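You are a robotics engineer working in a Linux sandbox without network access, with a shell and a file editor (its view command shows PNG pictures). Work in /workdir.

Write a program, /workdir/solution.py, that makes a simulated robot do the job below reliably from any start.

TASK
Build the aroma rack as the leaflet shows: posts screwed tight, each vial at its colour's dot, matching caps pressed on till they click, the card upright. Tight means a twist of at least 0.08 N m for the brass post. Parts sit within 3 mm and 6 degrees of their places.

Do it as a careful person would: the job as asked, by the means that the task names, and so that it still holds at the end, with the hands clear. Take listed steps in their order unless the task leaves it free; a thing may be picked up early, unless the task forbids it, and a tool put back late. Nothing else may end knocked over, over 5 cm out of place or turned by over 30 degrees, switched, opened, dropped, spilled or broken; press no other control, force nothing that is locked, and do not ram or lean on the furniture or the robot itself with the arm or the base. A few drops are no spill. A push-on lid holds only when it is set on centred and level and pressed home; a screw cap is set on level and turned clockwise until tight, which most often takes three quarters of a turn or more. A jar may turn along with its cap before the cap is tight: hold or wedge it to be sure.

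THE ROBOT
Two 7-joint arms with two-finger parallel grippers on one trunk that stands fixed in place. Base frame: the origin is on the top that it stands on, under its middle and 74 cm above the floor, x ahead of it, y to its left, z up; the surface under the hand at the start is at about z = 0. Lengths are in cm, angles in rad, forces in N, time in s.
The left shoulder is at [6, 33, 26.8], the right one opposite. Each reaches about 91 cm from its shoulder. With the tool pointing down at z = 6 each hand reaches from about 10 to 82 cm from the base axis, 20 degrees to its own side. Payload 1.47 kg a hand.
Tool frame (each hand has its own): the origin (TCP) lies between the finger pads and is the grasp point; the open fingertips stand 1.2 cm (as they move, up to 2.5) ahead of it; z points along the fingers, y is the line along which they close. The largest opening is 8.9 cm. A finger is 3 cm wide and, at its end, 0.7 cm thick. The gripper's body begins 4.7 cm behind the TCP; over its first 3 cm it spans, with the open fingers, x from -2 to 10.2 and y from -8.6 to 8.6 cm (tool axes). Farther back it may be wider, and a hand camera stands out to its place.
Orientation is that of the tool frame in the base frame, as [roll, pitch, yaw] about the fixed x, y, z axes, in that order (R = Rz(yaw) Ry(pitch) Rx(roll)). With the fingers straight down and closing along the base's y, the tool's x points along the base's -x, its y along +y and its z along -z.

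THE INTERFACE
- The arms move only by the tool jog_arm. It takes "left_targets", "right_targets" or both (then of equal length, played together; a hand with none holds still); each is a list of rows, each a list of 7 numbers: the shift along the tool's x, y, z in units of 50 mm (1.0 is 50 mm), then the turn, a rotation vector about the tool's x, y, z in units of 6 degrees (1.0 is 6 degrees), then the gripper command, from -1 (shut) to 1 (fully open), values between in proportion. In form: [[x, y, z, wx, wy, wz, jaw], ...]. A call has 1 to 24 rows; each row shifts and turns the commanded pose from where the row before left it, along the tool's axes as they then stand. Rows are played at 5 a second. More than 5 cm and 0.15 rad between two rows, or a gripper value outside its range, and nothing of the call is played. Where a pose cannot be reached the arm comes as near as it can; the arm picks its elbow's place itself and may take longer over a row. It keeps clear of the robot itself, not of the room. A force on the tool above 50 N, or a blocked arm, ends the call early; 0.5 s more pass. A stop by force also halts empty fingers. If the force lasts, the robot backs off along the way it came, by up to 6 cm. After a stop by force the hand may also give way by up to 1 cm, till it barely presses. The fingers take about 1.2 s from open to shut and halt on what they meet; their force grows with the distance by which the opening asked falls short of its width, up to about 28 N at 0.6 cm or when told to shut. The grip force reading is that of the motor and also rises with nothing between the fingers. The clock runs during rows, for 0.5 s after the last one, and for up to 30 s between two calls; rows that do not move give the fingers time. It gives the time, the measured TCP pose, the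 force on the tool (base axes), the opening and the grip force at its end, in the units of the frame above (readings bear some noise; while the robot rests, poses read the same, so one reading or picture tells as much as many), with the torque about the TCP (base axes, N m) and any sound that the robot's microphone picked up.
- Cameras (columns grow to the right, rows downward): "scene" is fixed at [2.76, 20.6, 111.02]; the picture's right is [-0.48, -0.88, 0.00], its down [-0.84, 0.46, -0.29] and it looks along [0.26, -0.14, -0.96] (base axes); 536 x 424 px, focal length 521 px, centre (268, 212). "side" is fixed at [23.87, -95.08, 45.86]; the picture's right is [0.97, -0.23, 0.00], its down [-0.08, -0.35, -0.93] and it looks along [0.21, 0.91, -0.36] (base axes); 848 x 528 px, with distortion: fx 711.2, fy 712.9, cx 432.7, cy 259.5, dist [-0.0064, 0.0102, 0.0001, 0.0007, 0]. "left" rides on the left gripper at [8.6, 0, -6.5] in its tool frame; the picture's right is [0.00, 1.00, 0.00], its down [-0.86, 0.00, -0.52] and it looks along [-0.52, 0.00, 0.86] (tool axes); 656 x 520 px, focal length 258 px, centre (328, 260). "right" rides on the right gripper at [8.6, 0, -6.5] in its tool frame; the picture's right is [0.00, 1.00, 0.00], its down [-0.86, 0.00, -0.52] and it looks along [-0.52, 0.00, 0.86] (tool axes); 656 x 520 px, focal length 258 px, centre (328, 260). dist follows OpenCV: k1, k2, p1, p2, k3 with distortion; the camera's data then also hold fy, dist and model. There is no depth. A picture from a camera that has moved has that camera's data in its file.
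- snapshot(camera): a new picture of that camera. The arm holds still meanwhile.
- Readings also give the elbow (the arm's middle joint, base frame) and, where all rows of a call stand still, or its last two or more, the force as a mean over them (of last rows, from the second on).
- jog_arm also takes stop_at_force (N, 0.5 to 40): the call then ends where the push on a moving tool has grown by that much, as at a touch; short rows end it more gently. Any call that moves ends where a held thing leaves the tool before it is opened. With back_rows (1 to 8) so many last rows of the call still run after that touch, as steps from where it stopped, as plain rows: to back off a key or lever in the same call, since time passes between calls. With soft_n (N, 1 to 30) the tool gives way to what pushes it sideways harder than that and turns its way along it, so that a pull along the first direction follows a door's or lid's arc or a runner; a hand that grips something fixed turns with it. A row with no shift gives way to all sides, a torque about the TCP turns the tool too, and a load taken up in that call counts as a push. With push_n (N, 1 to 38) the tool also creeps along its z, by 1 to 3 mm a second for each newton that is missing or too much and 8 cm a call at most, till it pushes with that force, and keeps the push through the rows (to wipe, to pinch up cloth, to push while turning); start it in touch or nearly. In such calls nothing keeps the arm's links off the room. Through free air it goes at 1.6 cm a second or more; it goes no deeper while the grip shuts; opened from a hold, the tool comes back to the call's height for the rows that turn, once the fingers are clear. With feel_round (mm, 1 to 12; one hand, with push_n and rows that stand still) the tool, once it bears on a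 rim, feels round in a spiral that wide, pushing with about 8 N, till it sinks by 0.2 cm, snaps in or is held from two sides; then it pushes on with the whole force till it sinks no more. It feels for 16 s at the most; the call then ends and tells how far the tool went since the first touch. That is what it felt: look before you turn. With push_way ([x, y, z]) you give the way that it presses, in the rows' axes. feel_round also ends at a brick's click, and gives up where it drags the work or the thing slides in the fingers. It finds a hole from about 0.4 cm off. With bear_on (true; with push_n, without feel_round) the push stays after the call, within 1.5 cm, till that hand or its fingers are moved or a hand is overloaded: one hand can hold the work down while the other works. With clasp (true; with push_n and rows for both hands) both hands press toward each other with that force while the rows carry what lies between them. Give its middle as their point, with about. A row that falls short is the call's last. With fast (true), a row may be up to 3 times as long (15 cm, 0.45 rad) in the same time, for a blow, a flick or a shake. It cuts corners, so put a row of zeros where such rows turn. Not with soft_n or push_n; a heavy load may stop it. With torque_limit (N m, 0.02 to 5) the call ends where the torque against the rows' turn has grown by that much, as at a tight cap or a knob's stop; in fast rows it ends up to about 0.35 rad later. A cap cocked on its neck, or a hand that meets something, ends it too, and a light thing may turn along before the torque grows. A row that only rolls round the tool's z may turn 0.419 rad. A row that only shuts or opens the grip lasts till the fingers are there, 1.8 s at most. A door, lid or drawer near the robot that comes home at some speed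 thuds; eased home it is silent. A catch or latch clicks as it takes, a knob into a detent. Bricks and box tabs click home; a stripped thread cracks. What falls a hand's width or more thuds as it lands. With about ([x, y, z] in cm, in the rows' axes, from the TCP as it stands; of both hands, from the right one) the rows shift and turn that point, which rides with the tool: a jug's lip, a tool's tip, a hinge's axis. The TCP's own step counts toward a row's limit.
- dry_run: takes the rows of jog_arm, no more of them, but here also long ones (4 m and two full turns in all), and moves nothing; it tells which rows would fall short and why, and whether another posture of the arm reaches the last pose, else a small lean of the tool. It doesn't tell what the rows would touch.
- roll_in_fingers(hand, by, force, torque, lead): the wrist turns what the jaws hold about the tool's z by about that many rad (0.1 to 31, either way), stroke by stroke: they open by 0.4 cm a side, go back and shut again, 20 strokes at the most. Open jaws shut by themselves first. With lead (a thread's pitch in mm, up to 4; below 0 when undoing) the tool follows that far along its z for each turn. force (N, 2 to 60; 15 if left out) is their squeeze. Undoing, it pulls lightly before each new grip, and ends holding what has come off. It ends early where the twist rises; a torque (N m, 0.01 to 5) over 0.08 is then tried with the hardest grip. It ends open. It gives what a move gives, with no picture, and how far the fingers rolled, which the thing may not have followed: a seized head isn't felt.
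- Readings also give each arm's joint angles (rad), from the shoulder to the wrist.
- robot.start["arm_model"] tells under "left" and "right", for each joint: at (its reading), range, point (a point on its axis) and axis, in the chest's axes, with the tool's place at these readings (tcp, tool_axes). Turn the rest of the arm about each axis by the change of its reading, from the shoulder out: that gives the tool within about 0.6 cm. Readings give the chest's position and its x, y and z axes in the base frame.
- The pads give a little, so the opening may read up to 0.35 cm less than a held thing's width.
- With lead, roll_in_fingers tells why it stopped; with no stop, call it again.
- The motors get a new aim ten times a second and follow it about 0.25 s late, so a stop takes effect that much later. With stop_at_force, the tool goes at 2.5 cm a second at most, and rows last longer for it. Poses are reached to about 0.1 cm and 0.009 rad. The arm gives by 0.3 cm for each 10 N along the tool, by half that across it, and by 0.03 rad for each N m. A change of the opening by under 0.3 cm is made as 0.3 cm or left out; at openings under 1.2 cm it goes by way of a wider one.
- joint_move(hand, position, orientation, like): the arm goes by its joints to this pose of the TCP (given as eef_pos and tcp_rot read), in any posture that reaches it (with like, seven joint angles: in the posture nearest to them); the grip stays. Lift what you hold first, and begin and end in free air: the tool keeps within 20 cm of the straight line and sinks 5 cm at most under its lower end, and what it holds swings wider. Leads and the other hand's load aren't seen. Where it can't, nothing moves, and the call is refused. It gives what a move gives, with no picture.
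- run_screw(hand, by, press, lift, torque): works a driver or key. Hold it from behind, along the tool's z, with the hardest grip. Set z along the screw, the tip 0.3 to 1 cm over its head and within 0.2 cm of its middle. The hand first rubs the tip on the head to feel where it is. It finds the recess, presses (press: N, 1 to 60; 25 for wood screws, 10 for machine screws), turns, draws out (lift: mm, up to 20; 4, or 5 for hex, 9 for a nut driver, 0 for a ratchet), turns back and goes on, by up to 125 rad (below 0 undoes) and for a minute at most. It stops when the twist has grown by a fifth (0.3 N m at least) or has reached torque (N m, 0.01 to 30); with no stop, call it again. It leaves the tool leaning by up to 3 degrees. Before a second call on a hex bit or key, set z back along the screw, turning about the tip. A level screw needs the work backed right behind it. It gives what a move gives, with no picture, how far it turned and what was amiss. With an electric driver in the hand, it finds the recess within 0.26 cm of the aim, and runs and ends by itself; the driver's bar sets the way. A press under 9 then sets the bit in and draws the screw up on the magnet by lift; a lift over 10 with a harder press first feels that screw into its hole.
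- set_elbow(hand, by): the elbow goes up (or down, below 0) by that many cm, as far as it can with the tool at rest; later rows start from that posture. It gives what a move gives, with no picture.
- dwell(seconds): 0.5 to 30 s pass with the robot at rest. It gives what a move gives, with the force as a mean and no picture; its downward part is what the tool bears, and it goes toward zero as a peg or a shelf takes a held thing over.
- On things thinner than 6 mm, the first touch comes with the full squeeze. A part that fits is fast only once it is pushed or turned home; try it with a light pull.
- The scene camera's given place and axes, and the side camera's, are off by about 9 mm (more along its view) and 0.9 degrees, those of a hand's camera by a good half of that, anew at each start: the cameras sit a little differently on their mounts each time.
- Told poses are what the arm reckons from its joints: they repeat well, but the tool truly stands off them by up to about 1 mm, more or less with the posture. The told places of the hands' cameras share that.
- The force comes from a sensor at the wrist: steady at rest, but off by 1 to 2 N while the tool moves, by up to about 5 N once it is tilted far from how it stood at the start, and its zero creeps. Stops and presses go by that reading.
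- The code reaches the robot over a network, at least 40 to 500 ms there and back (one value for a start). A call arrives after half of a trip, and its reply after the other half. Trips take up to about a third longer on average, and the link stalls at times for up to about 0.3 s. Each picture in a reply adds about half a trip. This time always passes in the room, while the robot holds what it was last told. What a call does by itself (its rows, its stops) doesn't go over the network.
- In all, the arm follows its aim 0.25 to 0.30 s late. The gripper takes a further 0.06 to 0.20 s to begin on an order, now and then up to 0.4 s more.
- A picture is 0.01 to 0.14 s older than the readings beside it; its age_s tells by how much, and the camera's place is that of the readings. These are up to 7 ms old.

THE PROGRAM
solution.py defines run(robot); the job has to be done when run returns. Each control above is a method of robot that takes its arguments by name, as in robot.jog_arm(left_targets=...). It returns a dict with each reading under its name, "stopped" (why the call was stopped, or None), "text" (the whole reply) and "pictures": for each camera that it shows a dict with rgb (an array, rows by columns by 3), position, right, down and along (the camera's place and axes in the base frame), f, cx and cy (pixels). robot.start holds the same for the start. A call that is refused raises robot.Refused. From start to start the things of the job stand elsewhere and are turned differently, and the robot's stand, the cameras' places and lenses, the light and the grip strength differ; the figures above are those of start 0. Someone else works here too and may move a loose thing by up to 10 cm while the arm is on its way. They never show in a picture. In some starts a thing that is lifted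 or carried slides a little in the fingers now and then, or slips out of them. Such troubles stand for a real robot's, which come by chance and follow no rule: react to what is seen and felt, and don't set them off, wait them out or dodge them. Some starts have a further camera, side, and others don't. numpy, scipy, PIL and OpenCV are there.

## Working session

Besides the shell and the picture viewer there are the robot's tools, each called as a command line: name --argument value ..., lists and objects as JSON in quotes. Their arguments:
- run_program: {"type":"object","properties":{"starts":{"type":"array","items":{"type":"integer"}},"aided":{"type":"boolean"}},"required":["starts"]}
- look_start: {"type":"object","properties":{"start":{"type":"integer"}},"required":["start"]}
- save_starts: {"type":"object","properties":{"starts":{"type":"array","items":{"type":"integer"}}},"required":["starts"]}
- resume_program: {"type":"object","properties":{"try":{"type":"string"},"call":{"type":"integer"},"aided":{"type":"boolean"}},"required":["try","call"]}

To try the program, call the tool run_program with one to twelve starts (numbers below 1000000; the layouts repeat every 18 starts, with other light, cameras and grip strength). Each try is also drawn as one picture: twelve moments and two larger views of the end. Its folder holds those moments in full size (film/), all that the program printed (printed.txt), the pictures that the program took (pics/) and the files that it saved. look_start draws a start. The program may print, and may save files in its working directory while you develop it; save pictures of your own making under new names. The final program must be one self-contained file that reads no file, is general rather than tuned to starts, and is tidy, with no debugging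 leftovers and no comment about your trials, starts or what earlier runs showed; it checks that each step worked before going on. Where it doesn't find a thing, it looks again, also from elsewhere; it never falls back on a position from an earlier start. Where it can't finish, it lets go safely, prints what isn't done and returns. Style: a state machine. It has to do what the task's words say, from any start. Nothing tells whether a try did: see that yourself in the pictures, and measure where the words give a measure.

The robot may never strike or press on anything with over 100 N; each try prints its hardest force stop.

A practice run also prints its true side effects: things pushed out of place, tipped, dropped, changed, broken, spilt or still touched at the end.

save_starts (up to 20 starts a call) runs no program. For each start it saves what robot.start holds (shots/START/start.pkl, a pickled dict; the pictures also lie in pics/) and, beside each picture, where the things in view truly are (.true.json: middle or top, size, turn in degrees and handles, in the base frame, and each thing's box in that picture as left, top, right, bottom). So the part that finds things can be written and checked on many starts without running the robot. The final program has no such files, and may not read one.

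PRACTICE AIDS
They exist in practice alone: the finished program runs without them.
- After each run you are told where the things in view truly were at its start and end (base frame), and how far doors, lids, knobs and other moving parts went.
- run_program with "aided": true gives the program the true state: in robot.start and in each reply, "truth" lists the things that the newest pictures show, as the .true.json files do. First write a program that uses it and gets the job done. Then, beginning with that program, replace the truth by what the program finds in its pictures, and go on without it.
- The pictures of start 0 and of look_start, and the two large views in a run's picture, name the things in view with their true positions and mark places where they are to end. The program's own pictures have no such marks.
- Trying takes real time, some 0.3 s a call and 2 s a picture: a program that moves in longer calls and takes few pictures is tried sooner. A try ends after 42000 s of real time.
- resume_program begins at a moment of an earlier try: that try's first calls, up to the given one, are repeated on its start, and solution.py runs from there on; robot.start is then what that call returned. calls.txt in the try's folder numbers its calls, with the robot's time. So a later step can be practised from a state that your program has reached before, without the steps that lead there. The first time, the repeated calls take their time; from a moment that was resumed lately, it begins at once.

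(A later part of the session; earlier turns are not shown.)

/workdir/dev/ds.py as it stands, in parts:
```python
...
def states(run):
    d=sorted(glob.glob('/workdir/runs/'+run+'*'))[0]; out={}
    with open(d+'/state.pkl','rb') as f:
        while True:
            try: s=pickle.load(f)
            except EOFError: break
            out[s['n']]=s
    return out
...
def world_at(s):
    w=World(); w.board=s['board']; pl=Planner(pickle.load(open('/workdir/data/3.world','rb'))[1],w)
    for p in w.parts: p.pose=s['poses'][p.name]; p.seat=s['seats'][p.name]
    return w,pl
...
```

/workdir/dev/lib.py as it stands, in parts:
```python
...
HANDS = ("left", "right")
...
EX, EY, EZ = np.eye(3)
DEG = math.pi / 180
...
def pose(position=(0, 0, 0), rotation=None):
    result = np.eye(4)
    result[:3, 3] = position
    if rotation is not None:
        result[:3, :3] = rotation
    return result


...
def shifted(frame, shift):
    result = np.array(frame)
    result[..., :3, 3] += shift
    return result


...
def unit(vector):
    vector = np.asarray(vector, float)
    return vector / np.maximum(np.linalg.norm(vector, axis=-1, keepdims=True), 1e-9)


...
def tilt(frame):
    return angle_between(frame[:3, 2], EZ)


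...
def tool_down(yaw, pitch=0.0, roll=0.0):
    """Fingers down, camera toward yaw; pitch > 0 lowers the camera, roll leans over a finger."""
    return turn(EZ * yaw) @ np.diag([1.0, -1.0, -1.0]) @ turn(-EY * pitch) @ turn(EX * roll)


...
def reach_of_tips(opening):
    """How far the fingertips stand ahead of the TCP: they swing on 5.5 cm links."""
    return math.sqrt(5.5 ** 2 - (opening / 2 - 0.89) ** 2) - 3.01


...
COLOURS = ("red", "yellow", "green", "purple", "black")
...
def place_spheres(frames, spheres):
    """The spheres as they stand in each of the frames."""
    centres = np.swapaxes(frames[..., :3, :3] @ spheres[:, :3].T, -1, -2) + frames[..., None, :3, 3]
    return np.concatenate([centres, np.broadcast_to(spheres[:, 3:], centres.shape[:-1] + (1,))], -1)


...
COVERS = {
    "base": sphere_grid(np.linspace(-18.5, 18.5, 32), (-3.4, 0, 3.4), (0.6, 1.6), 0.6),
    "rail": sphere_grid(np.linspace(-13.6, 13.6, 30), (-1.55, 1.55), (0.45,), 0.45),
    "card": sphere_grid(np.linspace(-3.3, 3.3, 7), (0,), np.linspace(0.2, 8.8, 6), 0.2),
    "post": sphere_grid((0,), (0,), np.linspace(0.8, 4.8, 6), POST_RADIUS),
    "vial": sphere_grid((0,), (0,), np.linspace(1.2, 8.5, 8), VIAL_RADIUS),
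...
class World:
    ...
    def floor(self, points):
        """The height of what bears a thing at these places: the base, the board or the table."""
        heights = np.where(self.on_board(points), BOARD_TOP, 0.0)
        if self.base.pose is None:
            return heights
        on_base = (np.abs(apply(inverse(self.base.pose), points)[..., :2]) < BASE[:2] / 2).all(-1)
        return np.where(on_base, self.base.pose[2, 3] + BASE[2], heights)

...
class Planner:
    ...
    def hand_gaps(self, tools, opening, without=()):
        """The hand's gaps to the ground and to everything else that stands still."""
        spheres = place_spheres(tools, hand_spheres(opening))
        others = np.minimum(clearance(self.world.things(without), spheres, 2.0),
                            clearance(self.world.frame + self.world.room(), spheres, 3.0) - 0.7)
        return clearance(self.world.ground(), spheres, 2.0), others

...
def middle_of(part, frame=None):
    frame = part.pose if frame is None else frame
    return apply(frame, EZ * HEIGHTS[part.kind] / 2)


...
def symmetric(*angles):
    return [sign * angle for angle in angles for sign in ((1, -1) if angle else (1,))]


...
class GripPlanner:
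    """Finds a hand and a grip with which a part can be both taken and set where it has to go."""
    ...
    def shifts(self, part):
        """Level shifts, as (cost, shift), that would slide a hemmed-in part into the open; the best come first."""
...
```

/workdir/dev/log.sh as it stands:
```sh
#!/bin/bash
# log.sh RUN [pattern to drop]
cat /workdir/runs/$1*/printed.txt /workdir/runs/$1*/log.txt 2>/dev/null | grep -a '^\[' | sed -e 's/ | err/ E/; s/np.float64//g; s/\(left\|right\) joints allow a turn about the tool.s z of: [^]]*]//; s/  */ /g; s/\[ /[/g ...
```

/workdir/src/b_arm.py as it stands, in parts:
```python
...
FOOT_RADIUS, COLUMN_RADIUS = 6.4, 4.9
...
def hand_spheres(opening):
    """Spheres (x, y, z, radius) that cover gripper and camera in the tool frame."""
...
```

```bash
cd /workdir && cat src/j_hands.py src/d_plan.py; cat dev/t40.py dev/ds.py
```

```text
# ---------------------------------------------------------------------------------------------
# Taking and setting down
# ---------------------------------------------------------------------------------------------

TOUCH = 5.0
# How far a held part may have moved: as the fingers shut, while they hold it, and once it has slid.
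# The axes are those of the finger pads, with z downward.
SHUT_DOUBT = np.array([0.03, 0.03, 0.003, 0.003, 0.003, 0.003])
HELD_DOUBT = np.array([0.003, 0.003, 0.05, 0.001, 0.003, 0.001])
SLID_DOUBT = np.array([0.02, 0.003, 0.15, 0.001, 0.02, 0.001])
SLIDES = [(slide, 0) for slide in (0.35, 0.8, 1.3, 1.9)]
SWINGS = [(0.2, swing * DEG) for swing in symmetric(2, 5, 9, 14, 20)]
# The offsets at which a part that has caught on a rim is lowered again, along and across the pads.
FEELERS = 0.1 * np.array([(0, 0), (1, 0), (-1, 0), (0, 1), (0, -1), (2, 0), (-2, 0), (0, 2), (0, -2)])
HOLDER_DEPTHS = {"post": RING_HEIGHT, "vial": CUP_HEIGHT, "card": CARD_STAND[2]}


class Hands:
    """Takes a part, carries it and sets it down, looking and feeling at each step."""

    def __init__(self, body, eyes):
        self.body, self.eyes, self.world = body, eyes, eyes.world
        self.grips = GripPlanner(body.planner)
        self.part = self.carry = self.hand = self.origin = self.width = self.score = None

    @property
    def is_holding(self):
        return self.hand is not None and self.body.load[self.hand] is not None

    def matched(self, frame, like):
        """The part's pose, turned about its own symmetry to be nearest to the other pose."""
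        if self.part.kind in PAINTED:
            return pose(frame[:3, 3], align(like[:3, 2], frame[:3, 2]) @ like[:3, :3])
        return min(frame @ symmetries(self.part.kind), key=lambda option: gap(option, like)[1])

    def tool_for(self, frame):
        return frame @ inverse(self.body.load[self.hand][1])

    def held_pose(self):
        return self.body.tool(self.hand) @ self.body.load[self.hand][1]

    def height_over(self, frame):
        return self.held_pose()[2, 3] - frame[2, 3]

    def approach(self, part, carry):
        """Brings the open fingers down around the part, having looked again where it is."""
        body, eyes, hand, grip, way = self.body, self.eyes, carry.hand, carry.grip, carry.pick
        self.part, self.carry, self.hand = part, carry, hand
        cramped = body.planner.arm_gap(hand, way.posture[None], OPEN)[0] < 0
        body.reach(hand, shifted(way.tool, way.rise * EZ), way.posture, grip.opening if cramped else OPEN)
        views = [eyes.snap(hand)]
        eyes.review(views, [part])
        if not eyes.confirm(part, views, SURE / 2 if part.kind in PAINTED else SURE):
            raise Lost(part, "is not at its place")
        tool = self.matched(part.pose, way.frame) @ grip.tool
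        if self.grips.squeeze(part, tool[None], grip, 0.04)[0] == np.inf:
            raise Trouble(f"the {part.name} needs another grip")
        body.jaw[hand] = grip.opening
        body.go(hand, shifted(tool, way.rise * EZ), speed=6, settle=5)
        body.retreat[hand] = body.aim[hand]
        if not body.move(hand, tool, stop_at_force=TOUCH):
            note("touched", body.tool(hand)[:3, 3] - tool[:3, 3], sound(body))
            if not body.reading["stopped"] or gap(body.tool(hand), tool)[0] > 0.25:
                raise Lost(part, "could not be reached")
            body.go(hand, shifted(body.aim[hand], 0.08 * EZ))
        close = [eyes.snap(hand)]
        if eyes.in_view(part, close) > 0.25:
            if eyes.refit(part, close)[0] < SURE / 3 or not eyes.confirm(part, views + close, SURE / 2):
                raise Lost(part, "has left its place")
        self.origin = self.matched(part.pose, way.frame)
        aside = (self.origin @ grip.tool - body.tool(hand))[:3, 3] * (1, 1, 0)
        if length(aside) > 0.05:
            body.go(hand, shifted(body.aim[hand], aside), stop_at_force=TOUCH)
        body.heard = []

    def lift(self):
        """Shuts the fingers on the part and raises it clear of the things around."""
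        body, part, hand, grip = self.body, self.part, self.hand, self.carry.grip
        self.width = body.set_jaw(hand, 0.0)
        note("grip", self.width, body.reading[hand + "_grip_force"], body.force(hand))
        if not -min(0.45, grip.width / 2) < self.width - grip.width < 0.25:
            raise Lost(part, "is not between the fingers")
        body.load[hand], self.score = (part, inverse(body.tool(hand)) @ self.origin), 0.0
        self.check_load(SHUT_DOUBT)
        body.go(hand, shifted(body.aim[hand], 2.5 * EZ), speed=4, settle=0)
        body.back_off(hand)
        self.check_load()

    def feel_load(self):
        if self.body.opening(self.hand) < self.width - min(0.4, self.width / 2):
            self.part.last, self.part.pose = middle_of(self.part, self.held_pose()), None
            self.body.load[self.hand] = None
            raise Lost(self.part, "has slipped out of the fingers")

    def check_load(self, doubt=HELD_DOUBT):
        """Makes sure that the part is still held, and finds how it sits in the fingers; gives the view."""
        self.feel_load()
        part, in_hand = self.body.load[self.hand]
        view, hiders = self.eyes.snap(self.hand), self.world.things([part])
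        across = view.tool[:3, 1]
        along = unit(np.cross(EZ, across))
        pinch = pose(apply(view.tool, 1.5 * EZ), np.column_stack([along, across, np.cross(along, across)]))

        def fitted(slide, swing, leeway):
            start = pinch @ pose(slide * EZ, turn(swing * EY)) @ inverse(pinch) @ view.tool @ in_hand
            frame = fit(OUTLINES[part.kind], start, [view], leeway, NEAR, pinch, hiders)
            return merit(part, frame, [view], hiders), frame

        score, frame = fitted(0, 0, doubt)
        if score < min(0.55, self.score - 0.1) and part.kind != "card":
            slides = SLIDES if part.kind in PAINTED else SLIDES + SWINGS
            best = max((fitted(*slide, SLID_DOUBT) for slide in slides), key=lambda option: option[0])
            score, frame = best if best[0] > score + 0.18 else (score, frame)
        found = inverse(view.tool) @ frame
        note("in hand", score, found[:3, 3] - in_hand[:3, 3],
             turn_vector(found[:3, :3] @ in_hand[:3, :3].T) / DEG, self.body.opening(self.hand), part=part, frame=frame)
        self.body.load[self.hand], part.pose, self.score = (part, found), frame, score
        return view

    def bring(self, way):
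        """Carries the part to the top of the way down and gives a view from there."""
        body, hand = self.body, self.hand
        body.reach(hand, shifted(way.tool, way.rise * EZ), way.posture)
        body.rest()
        body.retreat[hand] = body.aim[hand]
        return self.check_load()

    def lower(self, frame, entry, home):
        """Lowers the part from over a rim that is entry above the pose until it bears less than home above it."""
        body, hand = self.body, self.hand
        across = unit(body.tool(hand)[:3, 1] * (1, 1, 0))
        for x, y in FEELERS if entry else FEELERS[:1]:
            goal = shifted(self.tool_for(frame), x * np.cross(EZ, across) + y * across)
            if body.move(hand, shifted(goal, (entry + 0.5) * EZ), speed=3, stop_at_force=TOUCH):
                body.move(hand, shifted(goal, -0.6 * EZ), speed=1.5, stop_at_force=TOUCH)
            self.feel_load()
            note("lowered", (x, y), body.tool(hand)[:3, 3] - goal[:3, 3], body.force(hand), sound(body))
            if self.height_over(frame) > home:
                self.check_load()
            if self.height_over(frame) < home:
                return
            body.go(hand, shifted(body.aim[hand], max(0.3, entry + 0.6 - self.height_over(frame)) * EZ), speed=3)
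        raise Trouble(f"the {self.part.name} does not go down to its place")

    def gauge(self, frame):
        """Feels how far down the part hangs by setting it on flat ground, where it has the given pose."""
        body, hand = self.body, self.hand
        above = shifted(self.tool_for(frame), self.height_over(frame) * EZ)
        if body.move(hand, above, shifted(self.tool_for(frame), -1.0 * EZ), stop_at_force=TOUCH):
            self.feel_load()
            raise Trouble(f"the {self.part.name} does not touch down")
        note("gauged", self.height_over(frame), sound(body))
        body.load[hand] = self.part, inverse(body.tool(hand)) @ shifted(self.held_pose(), -self.height_over(frame) * EZ)

    def release(self, frame):
        self.body.set_jaw(self.hand, self.carry.grip.opening)
        self.body.load[self.hand] = None
        self.body.take_aim(self.hand)
        self.world.place(self.part, frame)

    def set_down(self, way, frame, entry=0.0):
        """Carries the held part to a free place, lowers it until it bears and lets go."""
        hand, part = self.hand, self.part
        self.eyes.review([self.bring(way)], [part])
        self.lower(frame, entry, 0.8)
        self.release(frame)
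        self.body.back_off(hand)
        if not self.eyes.confirm(part, [self.eyes.snap(hand)], SURE / 2):
            raise Lost(part, "did not stay where it was set")

    def put_back(self):
        """Sets the held part down where it was taken from."""
        self.feel_load()
        entry = 0.0 if is_lying(self.origin) else HOLDER_DEPTHS.get(self.part.kind, 0.0)
        self.set_down(self.carry.pick, self.origin, entry)

    def put_aside(self):
        """Lowers the held part where the hand is until it bears on something, and lets go."""
        body, hand = self.body, self.hand
        if body.retreat[hand] is None:
            body.retreat[hand] = body.aim[hand]
        body.move(hand, shifted(body.aim[hand], -self.held_pose()[2, 3] * EZ), stop_at_force=TOUCH)
        self.release(self.held_pose())
        self.part.doubted = True

    def push(self, part, stroke):
        """Slides the part along with the shut fingertips; it has to be looked at afresh afterward."""
        body, hand, way = self.body, stroke.hand, stroke.pick
        self.part, self.carry, self.hand = part, stroke, hand
        body.reach(hand, shifted(way.tool, way.rise * EZ), way.posture, 0.0)
        if not self.eyes.confirm(part, [self.eyes.snap(hand)], SURE / 2) or gap(part.pose, way.frame)[0] > 0.6:
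            raise Lost(part, "is not at its place")
        body.retreat[hand] = body.aim[hand]
        if not body.move(hand, way.tool, stop_at_force=TOUCH):
            raise Lost(part, "could not be reached")
        body.move(hand, stroke.place.tool, speed=2, stop_at_force=TOUCH)
        share = gap(body.tool(hand), way.tool)[0] / gap(stroke.place.tool, way.tool)[0]
        note("pushed", share, sound(body))
        part.pose, part.doubted = between(way.frame, stroke.place.frame, share), True
        body.go(hand, between(body.aim[hand], way.tool, 0.1), speed=4)
        body.back_off(hand)

    def withdraw(self):
        """Opens an empty hand that is down among the things and lifts it clear."""
        if self.hand is not None and self.body.retreat[self.hand] is not None:
            self.body.set_jaw(self.hand, self.carry.grip.opening)
            self.body.back_off(self.hand)

# ---------------------------------------------------------------------------------------------
# Planning
# ---------------------------------------------------------------------------------------------

PARKED = np.array([1.6, 0.2, -1.7, 0.7, 0.0, 1.7, 0.0])
SINGULAR = 0.15
POSTURE_STYLES = ((0, 0, 0), (0.9, -0.8, 0), (-0.9, 0.8, 0), (0, 0, 1.3), (0, 0, -1.3))


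class Trouble(Exception):
    """A step did not go as planned; the state machine decides what to do about it."""


class NoWay(Trouble):
    """An arm cannot get where it should; it has not moved against anything."""


class Lost(Trouble):
    """A part is not where it was thought to be."""

    def __init__(self, part, why):
        super().__init__(f"the {part.name} {why}")
        self.part = part


class Hopeless(Trouble):
    """Trying again would not help."""


class Planner:
    """Finds postures and ways that keep an arm, its hand and its load clear of everything."""

    def __init__(self, start, world):
        chest = np.array(start["chest position"], float)
        self.arms = {hand: Arm(start["arm_model"][hand], chest) for hand in HANDS}
        self.world, self.columns = world, []
        for arm in self.arms.values():
            x, y, _ = arm.foot
            world.feet += [cylinder(FOOT_RADIUS + 0.1, 1.4, x, y), box((6, 6.4, 5), x - 6.7, y, 1.2)]
            self.columns.append(cylinder(COLUMN_RADIUS, 20, x, y))
        world.frame += self.columns
        self.random = np.random.default_rng(0)
        posture, arm = np.array([start["left_joint angles"]], float), self.arms["left"]
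        spheres = np.vstack([arm.spheres(posture)[0], place_spheres(arm.tool(posture)[0], hand_spheres(OPEN))])
        world.least_y = max(world.least_y, (spheres[:, 1] + spheres[:, 3]).max() - 58.9)

    def hand_gaps(self, tools, opening, without=()):
        """The hand's gaps to the ground and to everything else that stands still."""
        spheres = place_spheres(tools, hand_spheres(opening))
        others = np.minimum(clearance(self.world.things(without), spheres, 2.0),
                            clearance(self.world.frame + self.world.room(), spheres, 3.0) - 0.7)
        return clearance(self.world.ground(), spheres, 2.0), others

    def arm_gap(self, hand, postures, opening, other=PARKED):
        """What is left of the margins between the arm and the robot, the room and the things."""
        arm, other_arm = self.arms[hand], self.arms[OTHER[hand]]
        links = arm.spheres(postures)
        gripper = hand_spheres(opening)
        gripper = np.vstack([gripper[gripper[:, 3] > 0.6], (0, 0, 1, 1.8)])
        wrist, gripper = links[:, arm.link_of >= 5], place_spheres(arm.tool(postures), gripper)
        far = np.concatenate([wrist, gripper], 1)
        moving = np.concatenate([links[:, (arm.link_of > 1) & (arm.link_of < 5)], far], 1)
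        opposite = np.vstack([other_arm.spheres(other[None])[0],
                              apply(other_arm.tool(other[None])[0], [(3, 0, -5)]).ravel().tolist() + [10]])

        def least(a, b):
            apart = np.linalg.norm(a[:, :, None, :3] - b[:, None, :, :3], axis=-1)
            return (apart - a[:, :, None, 3] - b[:, None, :, 3]).min((1, 2))

        return np.min([
            clearance(self.world.room(), moving) - 1.5,
            clearance(self.world.ground() + self.world.things(), links[:, arm.link_of >= 3]) - 1.5,
            clearance(self.columns, wrist) - 3.9, clearance(self.columns, gripper) - 2.6,
            clearance(MAST, moving) - 1.5, least(far, links[:, arm.link_of <= 2]) - 2.6,
            least(moving, opposite[None]) - 3.2], 0)

    def postures(self, hand, ways, opening):
        """Follows each way (a row of tool poses) with the arm: the first posture and its cost."""
        arm = self.arms[hand]
        best, costs = np.zeros((len(ways), 7)), np.full(len(ways), np.inf)
        for style in POSTURE_STYLES:
            todo = np.flatnonzero(costs > 1.0)
            if not len(todo):
                break
            seeds = arm.guess(ways[todo, 0])
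            seeds[:, [0, 2, 4]] += style
            first, good = arm.solve(ways[todo, 0], seeds, 24, 0.14, 0.0 if any(style) else 0.3)
            chain = [first]
            for step in range(1, ways.shape[1]):
                posture, arrived = arm.solve(ways[todo, step], chain[-1], 8, 0.03)
                good &= arrived & (np.abs(posture - chain[-1]).max(1) < 0.6)
                chain.append(posture)
            if not good.any():
                continue
            todo, chain = todo[good], np.stack(chain, 1)[good]
            free = self.arm_gap(hand, chain.reshape(-1, 7), opening).reshape(len(todo), -1).min(1)
            slack = np.minimum(chain - arm.low, arm.high - chain).min(1)
            cost = (3 * np.maximum(0, 0.25 - slack).sum(1) + 2 * np.maximum(0, 0.6 - slack[:, 6])
                    + 0.3 * np.abs(chain[:, 0, 2]) + 0.15 * np.abs(chain[:, 0, 4])
                    + 2 * np.maximum(0, 0.25 - np.abs(chain[:, :, 5]).min(1)) + 0.3 * np.maximum(0, 3 - free))
            cost[free < 0] = np.inf
            better = cost < costs[todo]
            best[todo[better]], costs[todo[better]] = chain[better, 0], cost[better]
        return best, costs

    def travel_gap(self, hand, postures, opening, load, other):
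        """What is left of the wider margins that hold while the arm travels."""
        spheres, without = hand_spheres(opening), ()
        if load is not None:
            part, in_hand = load
            spheres, without = np.vstack([spheres, place_spheres(in_hand, COVERS[part.kind])]), (part,)
        spheres = place_spheres(self.arms[hand].tool(postures), spheres)
        solids = self.world.ground() + self.world.things(without) + self.world.frame + self.world.room()
        return np.minimum(clearance(solids, spheres, 3.0) - 2.5,
                          self.arm_gap(hand, postures, opening, other) - 1.5)

    def is_free(self, hand, a, b, *state):
        """Whether a straight joint move keeps the margins that its ends have, or leads out of a tight spot."""
        shares = np.linspace(0, 1, 3 + int(np.abs(b - a).max() / 0.04))
        line = a + shares[:, None] * (b - a)
        needed = max(min(*self.travel_gap(hand, np.array([a, b]), *state), 0) - 0.3, -2.4)
        for postures in (line[::6], line):
            gaps = self.travel_gap(hand, postures, *state)
            if (gaps < np.minimum(needed, np.maximum.accumulate(gaps) - 0.05)).any():
                return False
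        return True

    def route(self, hand, start, goal, *state):
        """Postures to pass on straight joint moves from start to goal."""
        arm, nodes, checked = self.arms[hand], [start, goal], {}

        def is_free(leg):
            if leg not in checked:
                checked[leg] = self.is_free(hand, nodes[leg[0]], nodes[leg[1]], *state)
            return checked[leg]

        def span(a, b):
            return np.abs((nodes[a] - nodes[b]) * (1, 1, 1, 1, 0.7, 0.7, 0.4)).max() + 0.5

        if is_free((0, 1)):
            return self.split(hand, nodes)
        ends = np.array(nodes)
        least = min(self.travel_gap(hand, ends, *state).min(), 0)
        for attempt in range(6):
            if attempt == 0:
                tools = np.array([shifted(tool, shift) for tool in arm.tool(ends) for shift in (
                    6 * EZ, 14 * EZ, 12 * EZ + 10 * EX, 10 * unit(tool[:3, 3] - arm.foot) + 5 * EZ)])
                extra = arm.solve(tools, np.repeat(ends, 4, 0), 10, 0.15)[0]
            else:
                extra = start + self.random.random((16, 1)) * (goal - start)
                extra += self.random.normal(0, 0.1 + 0.15 * attempt, extra.shape)
                extra[::2, 2] = 0.5 - extra[::2, 0]
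                extra = np.clip(extra, arm.low + 0.2, arm.high - 0.2)
            good = self.travel_gap(hand, extra, *state) > max(least, -2.0 if attempt == 0 else -0.6) - 0.05
            nodes += list(extra[good & (np.abs(extra[:, [1, 5]]).min(1) > SINGULAR)])
            vias = [via for count in (1, 2) for via in itertools.permutations(range(2, len(nodes)), count)]
            for chain in sorted([(0, *via, 1) for via in vias], key=lambda c: sum(map(span, c, c[1:]))):
                legs = sorted(zip(chain, chain[1:]), key=min)
                if all(checked.get(leg, True) for leg in legs) and all(map(is_free, legs)):
                    return self.split(hand, [nodes[index] for index in chain])
        raise NoWay(f"the {hand} arm has no free way")

    def split(self, hand, postures):
        """Halves each leg until the tool keeps close to a straight line on it."""
        result = []
        for a, b in zip(postures, postures[1:]):
            shares = np.linspace(0, 1, 13)[:, None]
            places = self.arms[hand].tool(a + shares * (b - a))[:, :3, 3]
            off_line = np.linalg.norm(places - places[0] - shares * (places[-1] - places[0]), axis=1).max()
            sinking = min(places[0, 2], places[-1, 2]) - places[:, 2].min()
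            middles = a + shares[[6, 5, 7, 4, 8]] * (b - a)
            middle = middles[np.argmax(np.minimum(np.abs(middles[:, 1]), SINGULAR))]
            result += self.split(hand, [a, middle, b]) if off_line > 16 or sinking > 3.5 else [b]
        return result

from t39 import *
L=[(s,n,name,st) for s,n,name,st in dropped() if f'{s}:{n}' in ('1:97','7:27')]
L.append((381,43,'post 2',states('024_start381')[43]))
for s,n,name,st in L+L[1:2]:
    w,pl=world_at(st); w.dots=list(COLOURS); gp=GripPlanner(pl); p=[q for q in w.parts if q.name==name][0]
    if p.kind=='vial' and 'again' in dir():
        for v in w.vials:
            if v is not p: v.pose=None
    again=p.kind=='vial' or None
    if again is None and s!=381: del again
    for k in range(3):
        t0=time.time(); seat,c=gp.next_carry(p,w.free_seats(p))
        if c: print(s,n,'carry',c.cost); break
        print([(round(a,1),b[:2]) for a,b in gp.shifts(p)[:5]])
        c=gp.push(p)
        if c is None: print(s,n,'no push'); break
        print(s,n,'push',c.hand,round(c.cost,1),middle_of(p),middle_of(p,c.place.frame),c.pick.tool[:3,3],c.pick.tool[:3,2],c.pick.tool[:3,0],f'{time.time()-t0:.0f}s'); p.pose=c.place.frame
import sys,pickle,time; sys.path.insert(0,'/workdir/dev')
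from lib import *
from viz import tile
np.set_printoptions(precision=2,suppress=True,linewidth=220)
ALL=list(range(18))+[108,115]
def load(s):
    d=pickle.load(open(f'/workdir/data/{s}.pkl','rb')); mounts={h:np.eye(4) for h in HANDS}; views=[]
    for l in d['log']:
        p=dict(l['pic']); p['rgb']=cv2.imdecode(p['rgb'],1)
        v=View(p,camera_pose(p),l['cam'],l['tool'],l['opening'],mounts); v.tag=l['tag']; v.raw=p['rgb']; views.append(v)
    return views,d['truth'],d['start']
def get(truth,name): return [t for t in truth if name in t['name']]
def draw(v,items,scale=2,crop=None,hiders=()):
    im=cv2.resize(np.ascontiguousarray(v.raw[:,:,::-1]),None,fx=scale,fy=scale,interpolation=cv2.INTER_CUBIC)
    allp=[]
    for o,f in items:
        P,T=o.seen(f,v,hiders)
        for u in v.project(P):
            allp.append(u); cv2.circle(im,tuple(np.round(((u+0.5)*scale-0.5)*16).astype(int)),14,(0,255,0),-1,cv2.LINE_AA,4)
    if crop is not None:
        c=(v.project(np.array(crop[0],float))+0.5)*scale
        im=cv2.getRectSubPix(im,(crop[1],crop[1] if len(crop)<3 else crop[2]),tuple(map(float,np.round(c))))
    return im
def vortho(v,frame,xr,yr,res=0.02,grid=1):
    import viz
    return viz.ortho(v.raw,frame[:3,3],frame[:3,0],frame[:3,1],xr,yr,res,grid,pr=v.project)
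def loadcal(s):
    views,truth,start=load(s); m,F=pickle.load(open(f'/workdir/data/{s}.cal','rb')); views[0].mounts.update(m)
    w=World(); b=get(truth,'board')[0]; w.board=flat_pose(*b['centre'][:2],0,(b['yaw']+90)*DEG); w.base.pose=F
    return views,truth,w,start
import glob
def states(run):
    d=sorted(glob.glob('/workdir/runs/'+run+'*'))[0]; out={}
    with open(d+'/state.pkl','rb') as f:
        while True:
            try: s=pickle.load(f)
            except EOFError: break
            out[s['n']]=s
    return out
def view_of(s,mounts=None):
    p=dict(s['pic']); p['rgb']=cv2.imdecode(p['rgb'],1); told=camera_pose(p)
    v=View(p,told,s['hand'],told@s['tfc'],s['opening'],mounts or s['mounts']); v.raw=p['rgb']; return v
def world_at(s):
    w=World(); w.board=s['board']; pl=Planner(pickle.load(open('/workdir/data/3.world','rb'))[1],w)
    for p in w.parts: p.pose=s['poses'][p.name]; p.seat=s['seats'][p.name]
    return w,pl
def eyes_of(w):
    e=Eyes.__new__(Eyes); e.world=w; return e
def tname(p): return {'vial': NAMES.get(p.colour), 'cap': p.colour}.get(p.kind, p.kind)
def terr(p,truth):
    ts=[t for t in truth if tname(p) in t['name']]
    if p.pose is None or not ts: return None
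    c=middle_of(p); t=min(ts,key=lambda t:length(c-t['centre'])); return c-t['centre'],tilt(p.pose)/DEG-t['tilt']
```

```bash
cd /workdir && cat > dev/t41.py <<'E'
from ds import *
st=states('024_start381')[43]
w,pl=world_at(st); w.dots=list(COLOURS); gp=GripPlanner(pl); p=w.posts[1]
print(p.pose, middle_of(p)); print(w.board)
for q in w.parts:
    if q.pose is not None: print(q.name, middle_of(q), tilt(q.pose)/DEG)
print([(round(a,1),b[:2]) for a,b in gp.shifts(p)])
print(FOOT_RADIUS,COLUMN_RADIUS,[a.foot for a in pl.arms.values()])
print(hand_spheres(0.0))
E
cd dev && python t41.py; cat ../src/b_arm.py | sed -n 1,60p; ls ../runs/024_start381; cat last.py
```

```text
[[ 0.49 -0.51 -0.71 12.24]
 [-0.51  0.5  -0.7  29.22]
 [ 0.71  0.71 -0.01  0.84]
 [ 0.    0.    0.    1.  ]] [10.25 27.25  0.8 ]
[[ 1.   -0.   -0.   30.79]
 [ 0.    1.   -0.    2.18]
 [ 0.    0.    1.    0.  ]
 [ 0.    0.    0.    1.  ]]
base [20.37  1.96  2.06] 0.0936380627221711
post 1 [20.62 18.55  5.98] 0.0936380627221711
post 2 [10.25 27.25  0.8 ] 90.83796475253213
rail [32.98 -1.18  1.35] 0.0
red vial [28.3  27.22  5.79] 0.09687444846222623
yellow vial [25.27 34.21  5.81] 0.4464243499776796
green vial [35.17 27.22  5.79] 0.2589177467280996
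purple vial [18.26 34.19  5.81] 0.4231773212711451
black vial [32.14 34.1   5.8 ] 0.22261594434470316
red cap [ 25.08 -29.78   1.83] 0.26603483971698794
yellow cap [ 25.98 -21.59   1.86] 0.39865448931292485
green cap [ 30.48 -33.94   1.84] 0.5923274162307985
purple cap [ 32.43 -26.06   1.84] 0.422038121186442
black cap [ 18.07 -29.76   1.82] 0.5016521110663656
card [ 40.26 -25.8    5.44] 0.0989141936670762
[(np.float64(-2.7), array([-7.82, -7.74])), (np.float64(-2.1), array([-11.37, -11.26])), (np.float64(-2.1), array([-2.99, -6.33])), (np.float64(-1.9), array([-4.7 , -9.95])), (np.float64(-1.3), array([ -6.83, -14.47])), (np.float64(-1.2), array([-4.97, -4.93])), (np.float64(-0.3), array([-1.71, -3.62])), (np.float64(0.1), array([-2.84, -2.81]))]
6.4 4.9 [array([ 6., 33.,  0.]), array([  6., -33.,   0.])]
[[ -1.2    0.32   2.09   0.33]
 [ -1.2    0.32   1.62   0.33]
 [ -1.2    0.32   1.12   0.33]
 [ -0.6    0.32   2.09   0.33]
 [ -0.6    0.32   1.62   0.33]
 [ -0.6    0.32   1.12   0.33]
 [  0.     0.32   2.09   0.33]
 [  0.     0.32   1.62   0.33]
 [  0.     0.32   1.12   0.33]
 [  0.6    0.32   2.09   0.33]
 [  0.6    0.32   1.62   0.33]
 [  0.6    0.32   1.12   0.33]
 [  1.2    0.32   2.09   0.33]
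 [  1.2    0.32   1.62   0.33]
 [  1.2    0.32   1.12   0.33]
 [ -1.45   0.05   2.37   0.05]
 [ -1.45   0.6    2.37   0.05]
 [  1.45   0.05   2.37   0.05]
 [  1.45   0.6    2.37   0.05]
 [ -1.4    1.1    0.77   0.15]
 [ -0.5    1.1    0.77   0.15]
 [  0.5    1.1    0.77   0.15]
 [  1.4    1.1    0.77   0.15]
 [ -0.95   0.62   0.32   0.65]
 [ -0.95   0.62  -0.58   0.65]
 [ -0.95   0.62  -1.48   0.65]
 [  0.     0.62   0.32   0.65]
 [  0.     0.62  -0.58   0.65]
 [  0.     0.62  -1.48   0.65]
 [  0.95   0.62   0.32   0.65]
 [  0.95   0.62  -0.58   0.65]
 [  0.95   0.62  -1.48   0.65]
 [  0.     1.3   -2.78   1.4 ]
 [  0.     2.9   -3.88   1.2 ]
 [  0.     3.9   -4.78   1.1 ]
 [ -1.2   -0.32   2.09   0.33]
 [ -1.2   -0.32   1.62   0.33]
 [ -1.2   -0.32   1.12   0.33]
 [ -0.6   -0.32   2.09   0.33]
 [ -0.6   -0.32   1.62   0.33]
 [ -0.6   -0.32   1.12   0.33]
 [  0.    -0.32   2.09   0.33]
 [  0.    -0.32   1.62   0.33]
 [  0.    -0.32   1.12   0.33]
 [  0.6   -0.32   2.09   0.33]
 [  0.6   -0.32   1.62   0.33]
 [  0.6   -0.32   1.12   0.33]
 [  1.2   -0.32   2.09   0.33]
 [  1.2   -0.32   1.62   0.33]
 [  1.2   -0.32   1.12   0.33]
 [ -1.45  -0.05   2.37   0.05]
 [ -1.45  -0.6    2.37   0.05]
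 [  1.45  -0.05   2.37   0.05]
 [  1.45  -0.6    2.37   0.05]
 [ -1.4   -1.1    0.77   0.15]
 [ -0.5   -1.1    0.77   0.15]
 [  0.5   -1.1    0.77   0.15]
 [  1.4   -1.1    0.77   0.15]
 [ -0.95  -0.62   0.32   0.65]
 [ -0.95  -0.62  -0.58   0.65]
 [ -0.95  -0.62  -1.48   0.65]
 [  0.    -0.62   0.32   0.65]
 [  0.    -0.62  -0.58   0.65]
 [  0.    -0.62  -1.48   0.65]
 [  0.95  -0.62   0.32   0.65]
 [  0.95  -0.62  -0.58   0.65]
 [  0.95  -0.62  -1.48   0.65]
 [  0.    -1.3   -2.78   1.4 ]
 [  0.    -2.9   -3.88   1.2 ]
 [  0.    -3.9   -4.78   1.1 ]
 [ -1.2   -3.7   -6.1    1.5 ]
 [ -1.2   -1.25  -6.1    1.5 ]
 [ -1.2    1.25  -6.1    1.5 ]
 [ -1.2    3.7   -6.1    1.5 ]
 [  1.2   -3.7   -6.1    1.5 ]
 [  1.2   -1.25  -6.1    1.5 ]
 [  1.2    1.25  -6.1    1.5 ]
 [  1.2    3.7   -6.1    1.5 ]
 [  0.    -1.7   -9.5    3.7 ]
 [  0.    -1.7  -13.     3.7 ]
 [  0.     1.7   -9.5    3.7 ]
 [  0.     1.7  -13.     3.7 ]
 [  8.8   -0.6   -6.9    1.9 ]
 [  8.8    0.6   -6.9    1.9 ]
 [  6.6    0.    -8.4    1.  ]
 [  4.6    0.    -9.8    1.  ]]

# ---------------------------------------------------------------------------------------------
# The robot's body: kinematics and covering spheres
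# ---------------------------------------------------------------------------------------------

OPEN = 8.9
# Spheres of the right arm's links with all joints at zero, from its foot: link, x, y, z, radius.
# The left arm is its mirror image.
LINK_SPHERES = np.array([
    (1, 0, 0.5, 20, 4.9), (1, 0, 1.0, 26.8, 5.4), (2, 0, 5.0, 26.8, 5.2),
    (2, 0, 9.3, 26.3, 5.2), (2, 0, 9.3, 32.5, 4.8), (2, 0, 9.0, 38.5, 5.0), (2, 0, 4.5, 38.5, 4.9),
    (2, 0, 0, 39, 4.9), (2, 0, 0, 45, 4.7), (3, 1.5, -0.5, 50.5, 4.8), (3, 5.25, 0, 56.1, 5.0),
    (4, 5.25, -4.5, 56.1, 4.8), (4, 5.25, -9, 56.1, 4.8), (4, 1.5, -9, 61, 4.5),
    (4, -2.5, -8.5, 66, 4.6), (4, -2.5, -4.5, 66.5, 4.5), (4, -2.5, 0, 67, 4.6),
    (4, -2.5, 0, 72.5, 4.3), (5, -2.5, -0.5, 77.5, 4.4), (5, -2.5, -5, 81.5, 3.6),
    (5, -2.5, -8.5, 85.5, 3.4), (5, -2.5, -8.5, 90.3, 4.2), (6, -2.5, -4, 90.3, 4.2),
    (6, -2.5, 0.5, 90.3, 4.3), (6, -6.5, 0, 89.5, 4.2), (6, -10.1, 0, 88.5, 4.4),
    (6, -10.1, 0, 94, 4.2), (6, -10.1, 0, 97.5, 4.2)], float)
FOOT_RADIUS, COLUMN_RADIUS = 6.4, 4.9


def reach_of_tips(opening):
    """How far the fingertips stand ahead of the TCP: they swing on 5.5 cm links."""
    return math.sqrt(5.5 ** 2 - (opening / 2 - 0.89) ** 2) - 3.01


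def hand_spheres(opening):
    """Spheres (x, y, z, radius) that cover gripper and camera in the tool frame."""
    tip, pad = reach_of_tips(opening), opening / 2
    finger = [(x, pad + 0.32, tip - back, 0.33) for x in np.linspace(-1.2, 1.2, 5)
              for back in (0.33, 0.8, 1.3)]
    finger += [(x, pad + y, tip - 0.05, 0.05) for x in (-1.45, 1.45) for y in (0.05, 0.6)]
    finger += [(x, pad + 1.1, tip - 1.65, 0.15) for x in (-1.4, -0.5, 0.5, 1.4)]
    finger += [(x, pad + 0.62, tip - back, 0.65) for x in (-0.95, 0, 0.95) for back in (2.1, 3, 3.9)]
    finger += [(0, pad + 1.3, tip - 5.2, 1.4), (0, pad + 2.9, tip - 6.3, 1.2),
               (0, pad + 3.9, tip - 7.2, 1.1)]
    spheres = finger + [(x, -y, z, r) for x, y, z, r in finger]
    spheres += [(x, y, -6.1, 1.5) for x in (-1.2, 1.2) for y in (-3.7, -1.25, 1.25, 3.7)]
    spheres += [(0, y, z, 3.7) for y in (-1.7, 1.7) for z in (-9.5, -13)]
    spheres += [(8.8, y, -6.9, 1.9) for y in (-0.6, 0.6)] + [(6.6, 0, -8.4, 1.0), (4.6, 0, -9.8, 1.0)]
    return np.array(spheres)


class Arm:
    """Kinematics of one arm; every method takes a batch of postures or poses."""

    def __init__(self, model, chest):
        self.zero = np.array(model["at"], float)
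        self.low, self.high = np.array(model["range"], float).T
        self.point = np.array(model["point"], float) + chest
        self.axis = unit(model["axis"])
        axes = Rotation.from_matrix(np.array(model["tool_axes"], float).T).as_matrix()
        self.tcp = pose(np.array(model["tcp"], float) + chest, axes)
        self.cross = np.array([np.cross(axis, -np.eye(3)) for axis in self.axis])
        links = self.links(np.zeros((1, 7)))[0]
        self.point = np.array([apply(f, p) for f, p in zip(links, self.point)])
        self.axis = np.array([f[:3, :3] @ a for f, a in zip(links, self.axis)])
        self.cross = np.array([np.cross(axis, -np.eye(3)) for axis in self.axis])
        self.tcp, self.zero = links[7] @ self.tcp, np.zeros(7)
        self.foot = self.point[0] * (1, 1, 0)
calls.txt
film
film.png
log.txt
pics
printed.txt
solution.py
state.pkl
import cv2,glob,numpy as np,sys
d=glob.glob('/workdir/runs/'+sys.argv[1]+'*')[0]
f=sorted(glob.glob(d+'/pics/*.png'),key=lambda x:int(x.split('/')[-1].split('_')[0])); f=[x for x in f if not x.split('/')[-1].startswith('000')]
idx=[int(a) for a in sys.argv[2:]]
ims=[cv2.imread(f[i-1 if i>0 else i]) for i in idx]
for im,i in zip(ims,idx): cv2.putText(im,str(i),(5,20),0,0.7,(0,0,255),2)
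n=2 if len(ims) in (2,4) else 3 if len(ims)>1 else 1
while len(ims)%n: ims.append(ims[0]*0)
cv2.imwrite('/workdir/v/a.png',np.vstack([np.hstack(ims[i:i+n]) for i in range(0,len(ims),n)]))
```

```bash
cd /workdir/dev && cat > t41.py <<'E'
from ds import *
st=states('024_start381')[43]
w,pl=world_at(st); w.dots=list(COLOURS); self=GripPlanner(pl); part=w.posts[1]
leans = [(pitch, roll) for pitch in symmetric(0, 15, 30) for roll in symmetric(0, 15, 30,45) if math.hypot(pitch, roll) < 50]
keys=np.array([(yaw,pitch,roll) for yaw in range(0, 360, 15) for pitch, roll in leans])
turns = np.array([pose(rotation=tool_down(yaw * DEG, pitch * DEG, roll * DEG)) for yaw,pitch,roll in keys])
turns = turns @ pose(-reach_of_tips(0.0) * EZ)
fingers, body = place_spheres(turns, hand_spheres(0.0)), place_spheres(part.pose, COVERS[part.kind])
turns[:, 2, 3] -= (fingers[..., 2] - fingers[..., 3]).min(1)
rise=self.rise(part, part.pose); print('rise',rise)
for cost, shift in self.shifts(part)[:12]:
    way = unit(shift)
    *rear, radius = body[np.argmin(body[:, :3] @ way - body[:, 3])]
    tips = rear - (radius + 2.3) * way
    tips[2] = max(rear[2] - radius, self.world.floor(tips + np.outer((-1.5, 0, 1.5), way)).max()) + 0.28
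    starts, stroke = shifted(turns, tips), shift + 1.5 * way
    costs = cost + 4 * (1 + starts[:, 2, 2]) + np.abs(starts[:, :3, 0] @ way)
    steps = [(height * EZ, ()) for height in (0, 1.5, 3, 5, 7)]
    steps += [(share * stroke + height * EZ, [part]) for share in np.linspace(1, 0.1, 10) for height in (0, 4)]
    n=[]
    for step, without in steps:
        todo = np.flatnonzero(costs < np.inf)
        if len(todo):
            gaps = np.min(self.planner.hand_gaps(shifted(starts[todo], step), 0.0, without), 0)
            costs[todo[gaps < 0.15]] = np.inf
        n.append(int(np.isfinite(costs).sum()))
    print(shift[:2],tips,n)
    todo=np.flatnonzero(costs < np.inf)
    if len(todo):
        lines = np.stack([shifted(starts[todo], step) for step in (rise * EZ, 0, stroke / 2, stroke, stroke + rise * EZ)], 1)
        for hand in HANDS:
            postures, strain = self.planner.postures(hand, lines, 0.0)
            print(hand,np.isfinite(strain).sum(),keys[todo][np.isfinite(strain)][:8].tolist(),strain[np.isfinite(strain)][:8])
E
python t41.py; cd ..; dev/log.sh 023_start363 | grep -n -i "post" | head -20; dev/log.sh 024_start381 | grep -n -i "post" | head -20
```

```text
rise 8.198683718977602
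[-7.82 -7.74] [13.87 30.84  1.18] [61, 61, 61, 61, 61, 54, 54, 52, 52, 49, 49, 46, 46, 44, 44, 38, 38, 26, 26, 24, 24, 21, 21, 21, 21]
left 0 [] []
right 0 [] []
[-11.37 -11.26] [13.87 30.84  1.18] [61, 61, 61, 61, 61, 41, 41, 38, 38, 37, 37, 34, 34, 32, 32, 28, 28, 23, 23, 15, 15, 13, 13, 12, 12]
left 0 [] []
right 0 [] []
[-2.99 -6.33] [12.99 31.46  0.32] [6, 6, 6, 6, 6, 4, 4, 4, 4, 3, 3, 3, 3, 2, 2, 1, 1, 0, 0, 0, 0, 0, 0, 0, 0]
[-4.7  -9.95] [12.99 31.46  0.32] [6, 6, 6, 6, 6, 6, 6, 5, 5, 5, 5, 4, 4, 4, 4, 3, 3, 2, 2, 0, 0, 0, 0, 0, 0]
[ -6.83 -14.47] [12.99 31.46  0.32] [6, 6, 6, 6, 6, 6, 5, 5, 5, 5, 5, 5, 5, 4, 4, 3, 3, 2, 2, 1, 1, 0, 0, 0, 0]
[-4.97 -4.93] [13.87 30.84  1.18] [61, 61, 61, 61, 61, 47, 47, 44, 44, 39, 39, 34, 34, 26, 26, 24, 24, 22, 22, 21, 21, 21, 21, 21, 21]
left 0 [] []
right 0 [] []
[-1.71 -3.62] [12.99 31.46  0.32] [6, 6, 6, 6, 6, 3, 3, 3, 3, 2, 2, 1, 1, 1, 1, 1, 1, 1, 1, 1, 1, 1, 1, 1, 1]
left 0 [] []
right 0 [] []
[-2.84 -2.81] [13.87 30.84  1.18] [61, 61, 61, 61, 61, 33, 33, 29, 29, 26, 26, 26, 26, 24, 24, 23, 23, 23, 23, 23, 23, 23, 23, 23, 23]
left 0 [] []
right 0 [] []
4:[85 151s p26] confirm post 1 0.85 [0. -0. 0.] E [0.04 -0.02 0.08] tilt 90 est 90.0
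5:[85 151s p26] PLAN post 1 [[-0. 0. 1. ] [40.62 18.12 0.9 ]] left 2.89 1.20 1.13 6.00 
6:[91 163s p27] confirm post 1 0.82 [-0.19 0.11 -0.01] E [-0.16 0.08 0.07] tilt 90 est 89.9
7:[94 168s p28] confirm post 1 0.83 [0.03 -0.01 -0.04] E [-0.14 0.06 0.03] tilt 90 est 89.8
14:[110 189s p32] confirm post 1 0.71 [-0.02 0.13 0. ] E [-0.1 0.04 -0. ] tilt 0 est 0.1
15:[110 189s p32] PLAN post 1 seat right 0.54 0.00 0.27 6.00 
16:[114 196s p33] confirm post 1 0.82 [0.02 -0.05 0. ] E [-0.09 -0.01 0. ] tilt 0 est 0.1
17:[117 202s p34] confirm post 1 0.78 [-0.03 -0.02 0. ] E [-0.12 -0.03 0. ] tilt 0 est 0.2
30:[143 334s p41] confirm post 2 0.00 [0.09 0. 0. ] E [3.04 -1.98 0.08] tilt 90 est 89.8
31:[143 334s p41] detect post 2 0.71 [12.24 29.22 0.84] E [-0.05 0.05 0. ] tilt 90 est 90.8
33:[153 349s p43] confirm post 2 0.78 [0. -0. 0.] E [-0.01 -0.02 0.17] tilt 90 est 89.4
34:[153 349s p43] TROUBLE plan the post 2 cannot be gripped 
```

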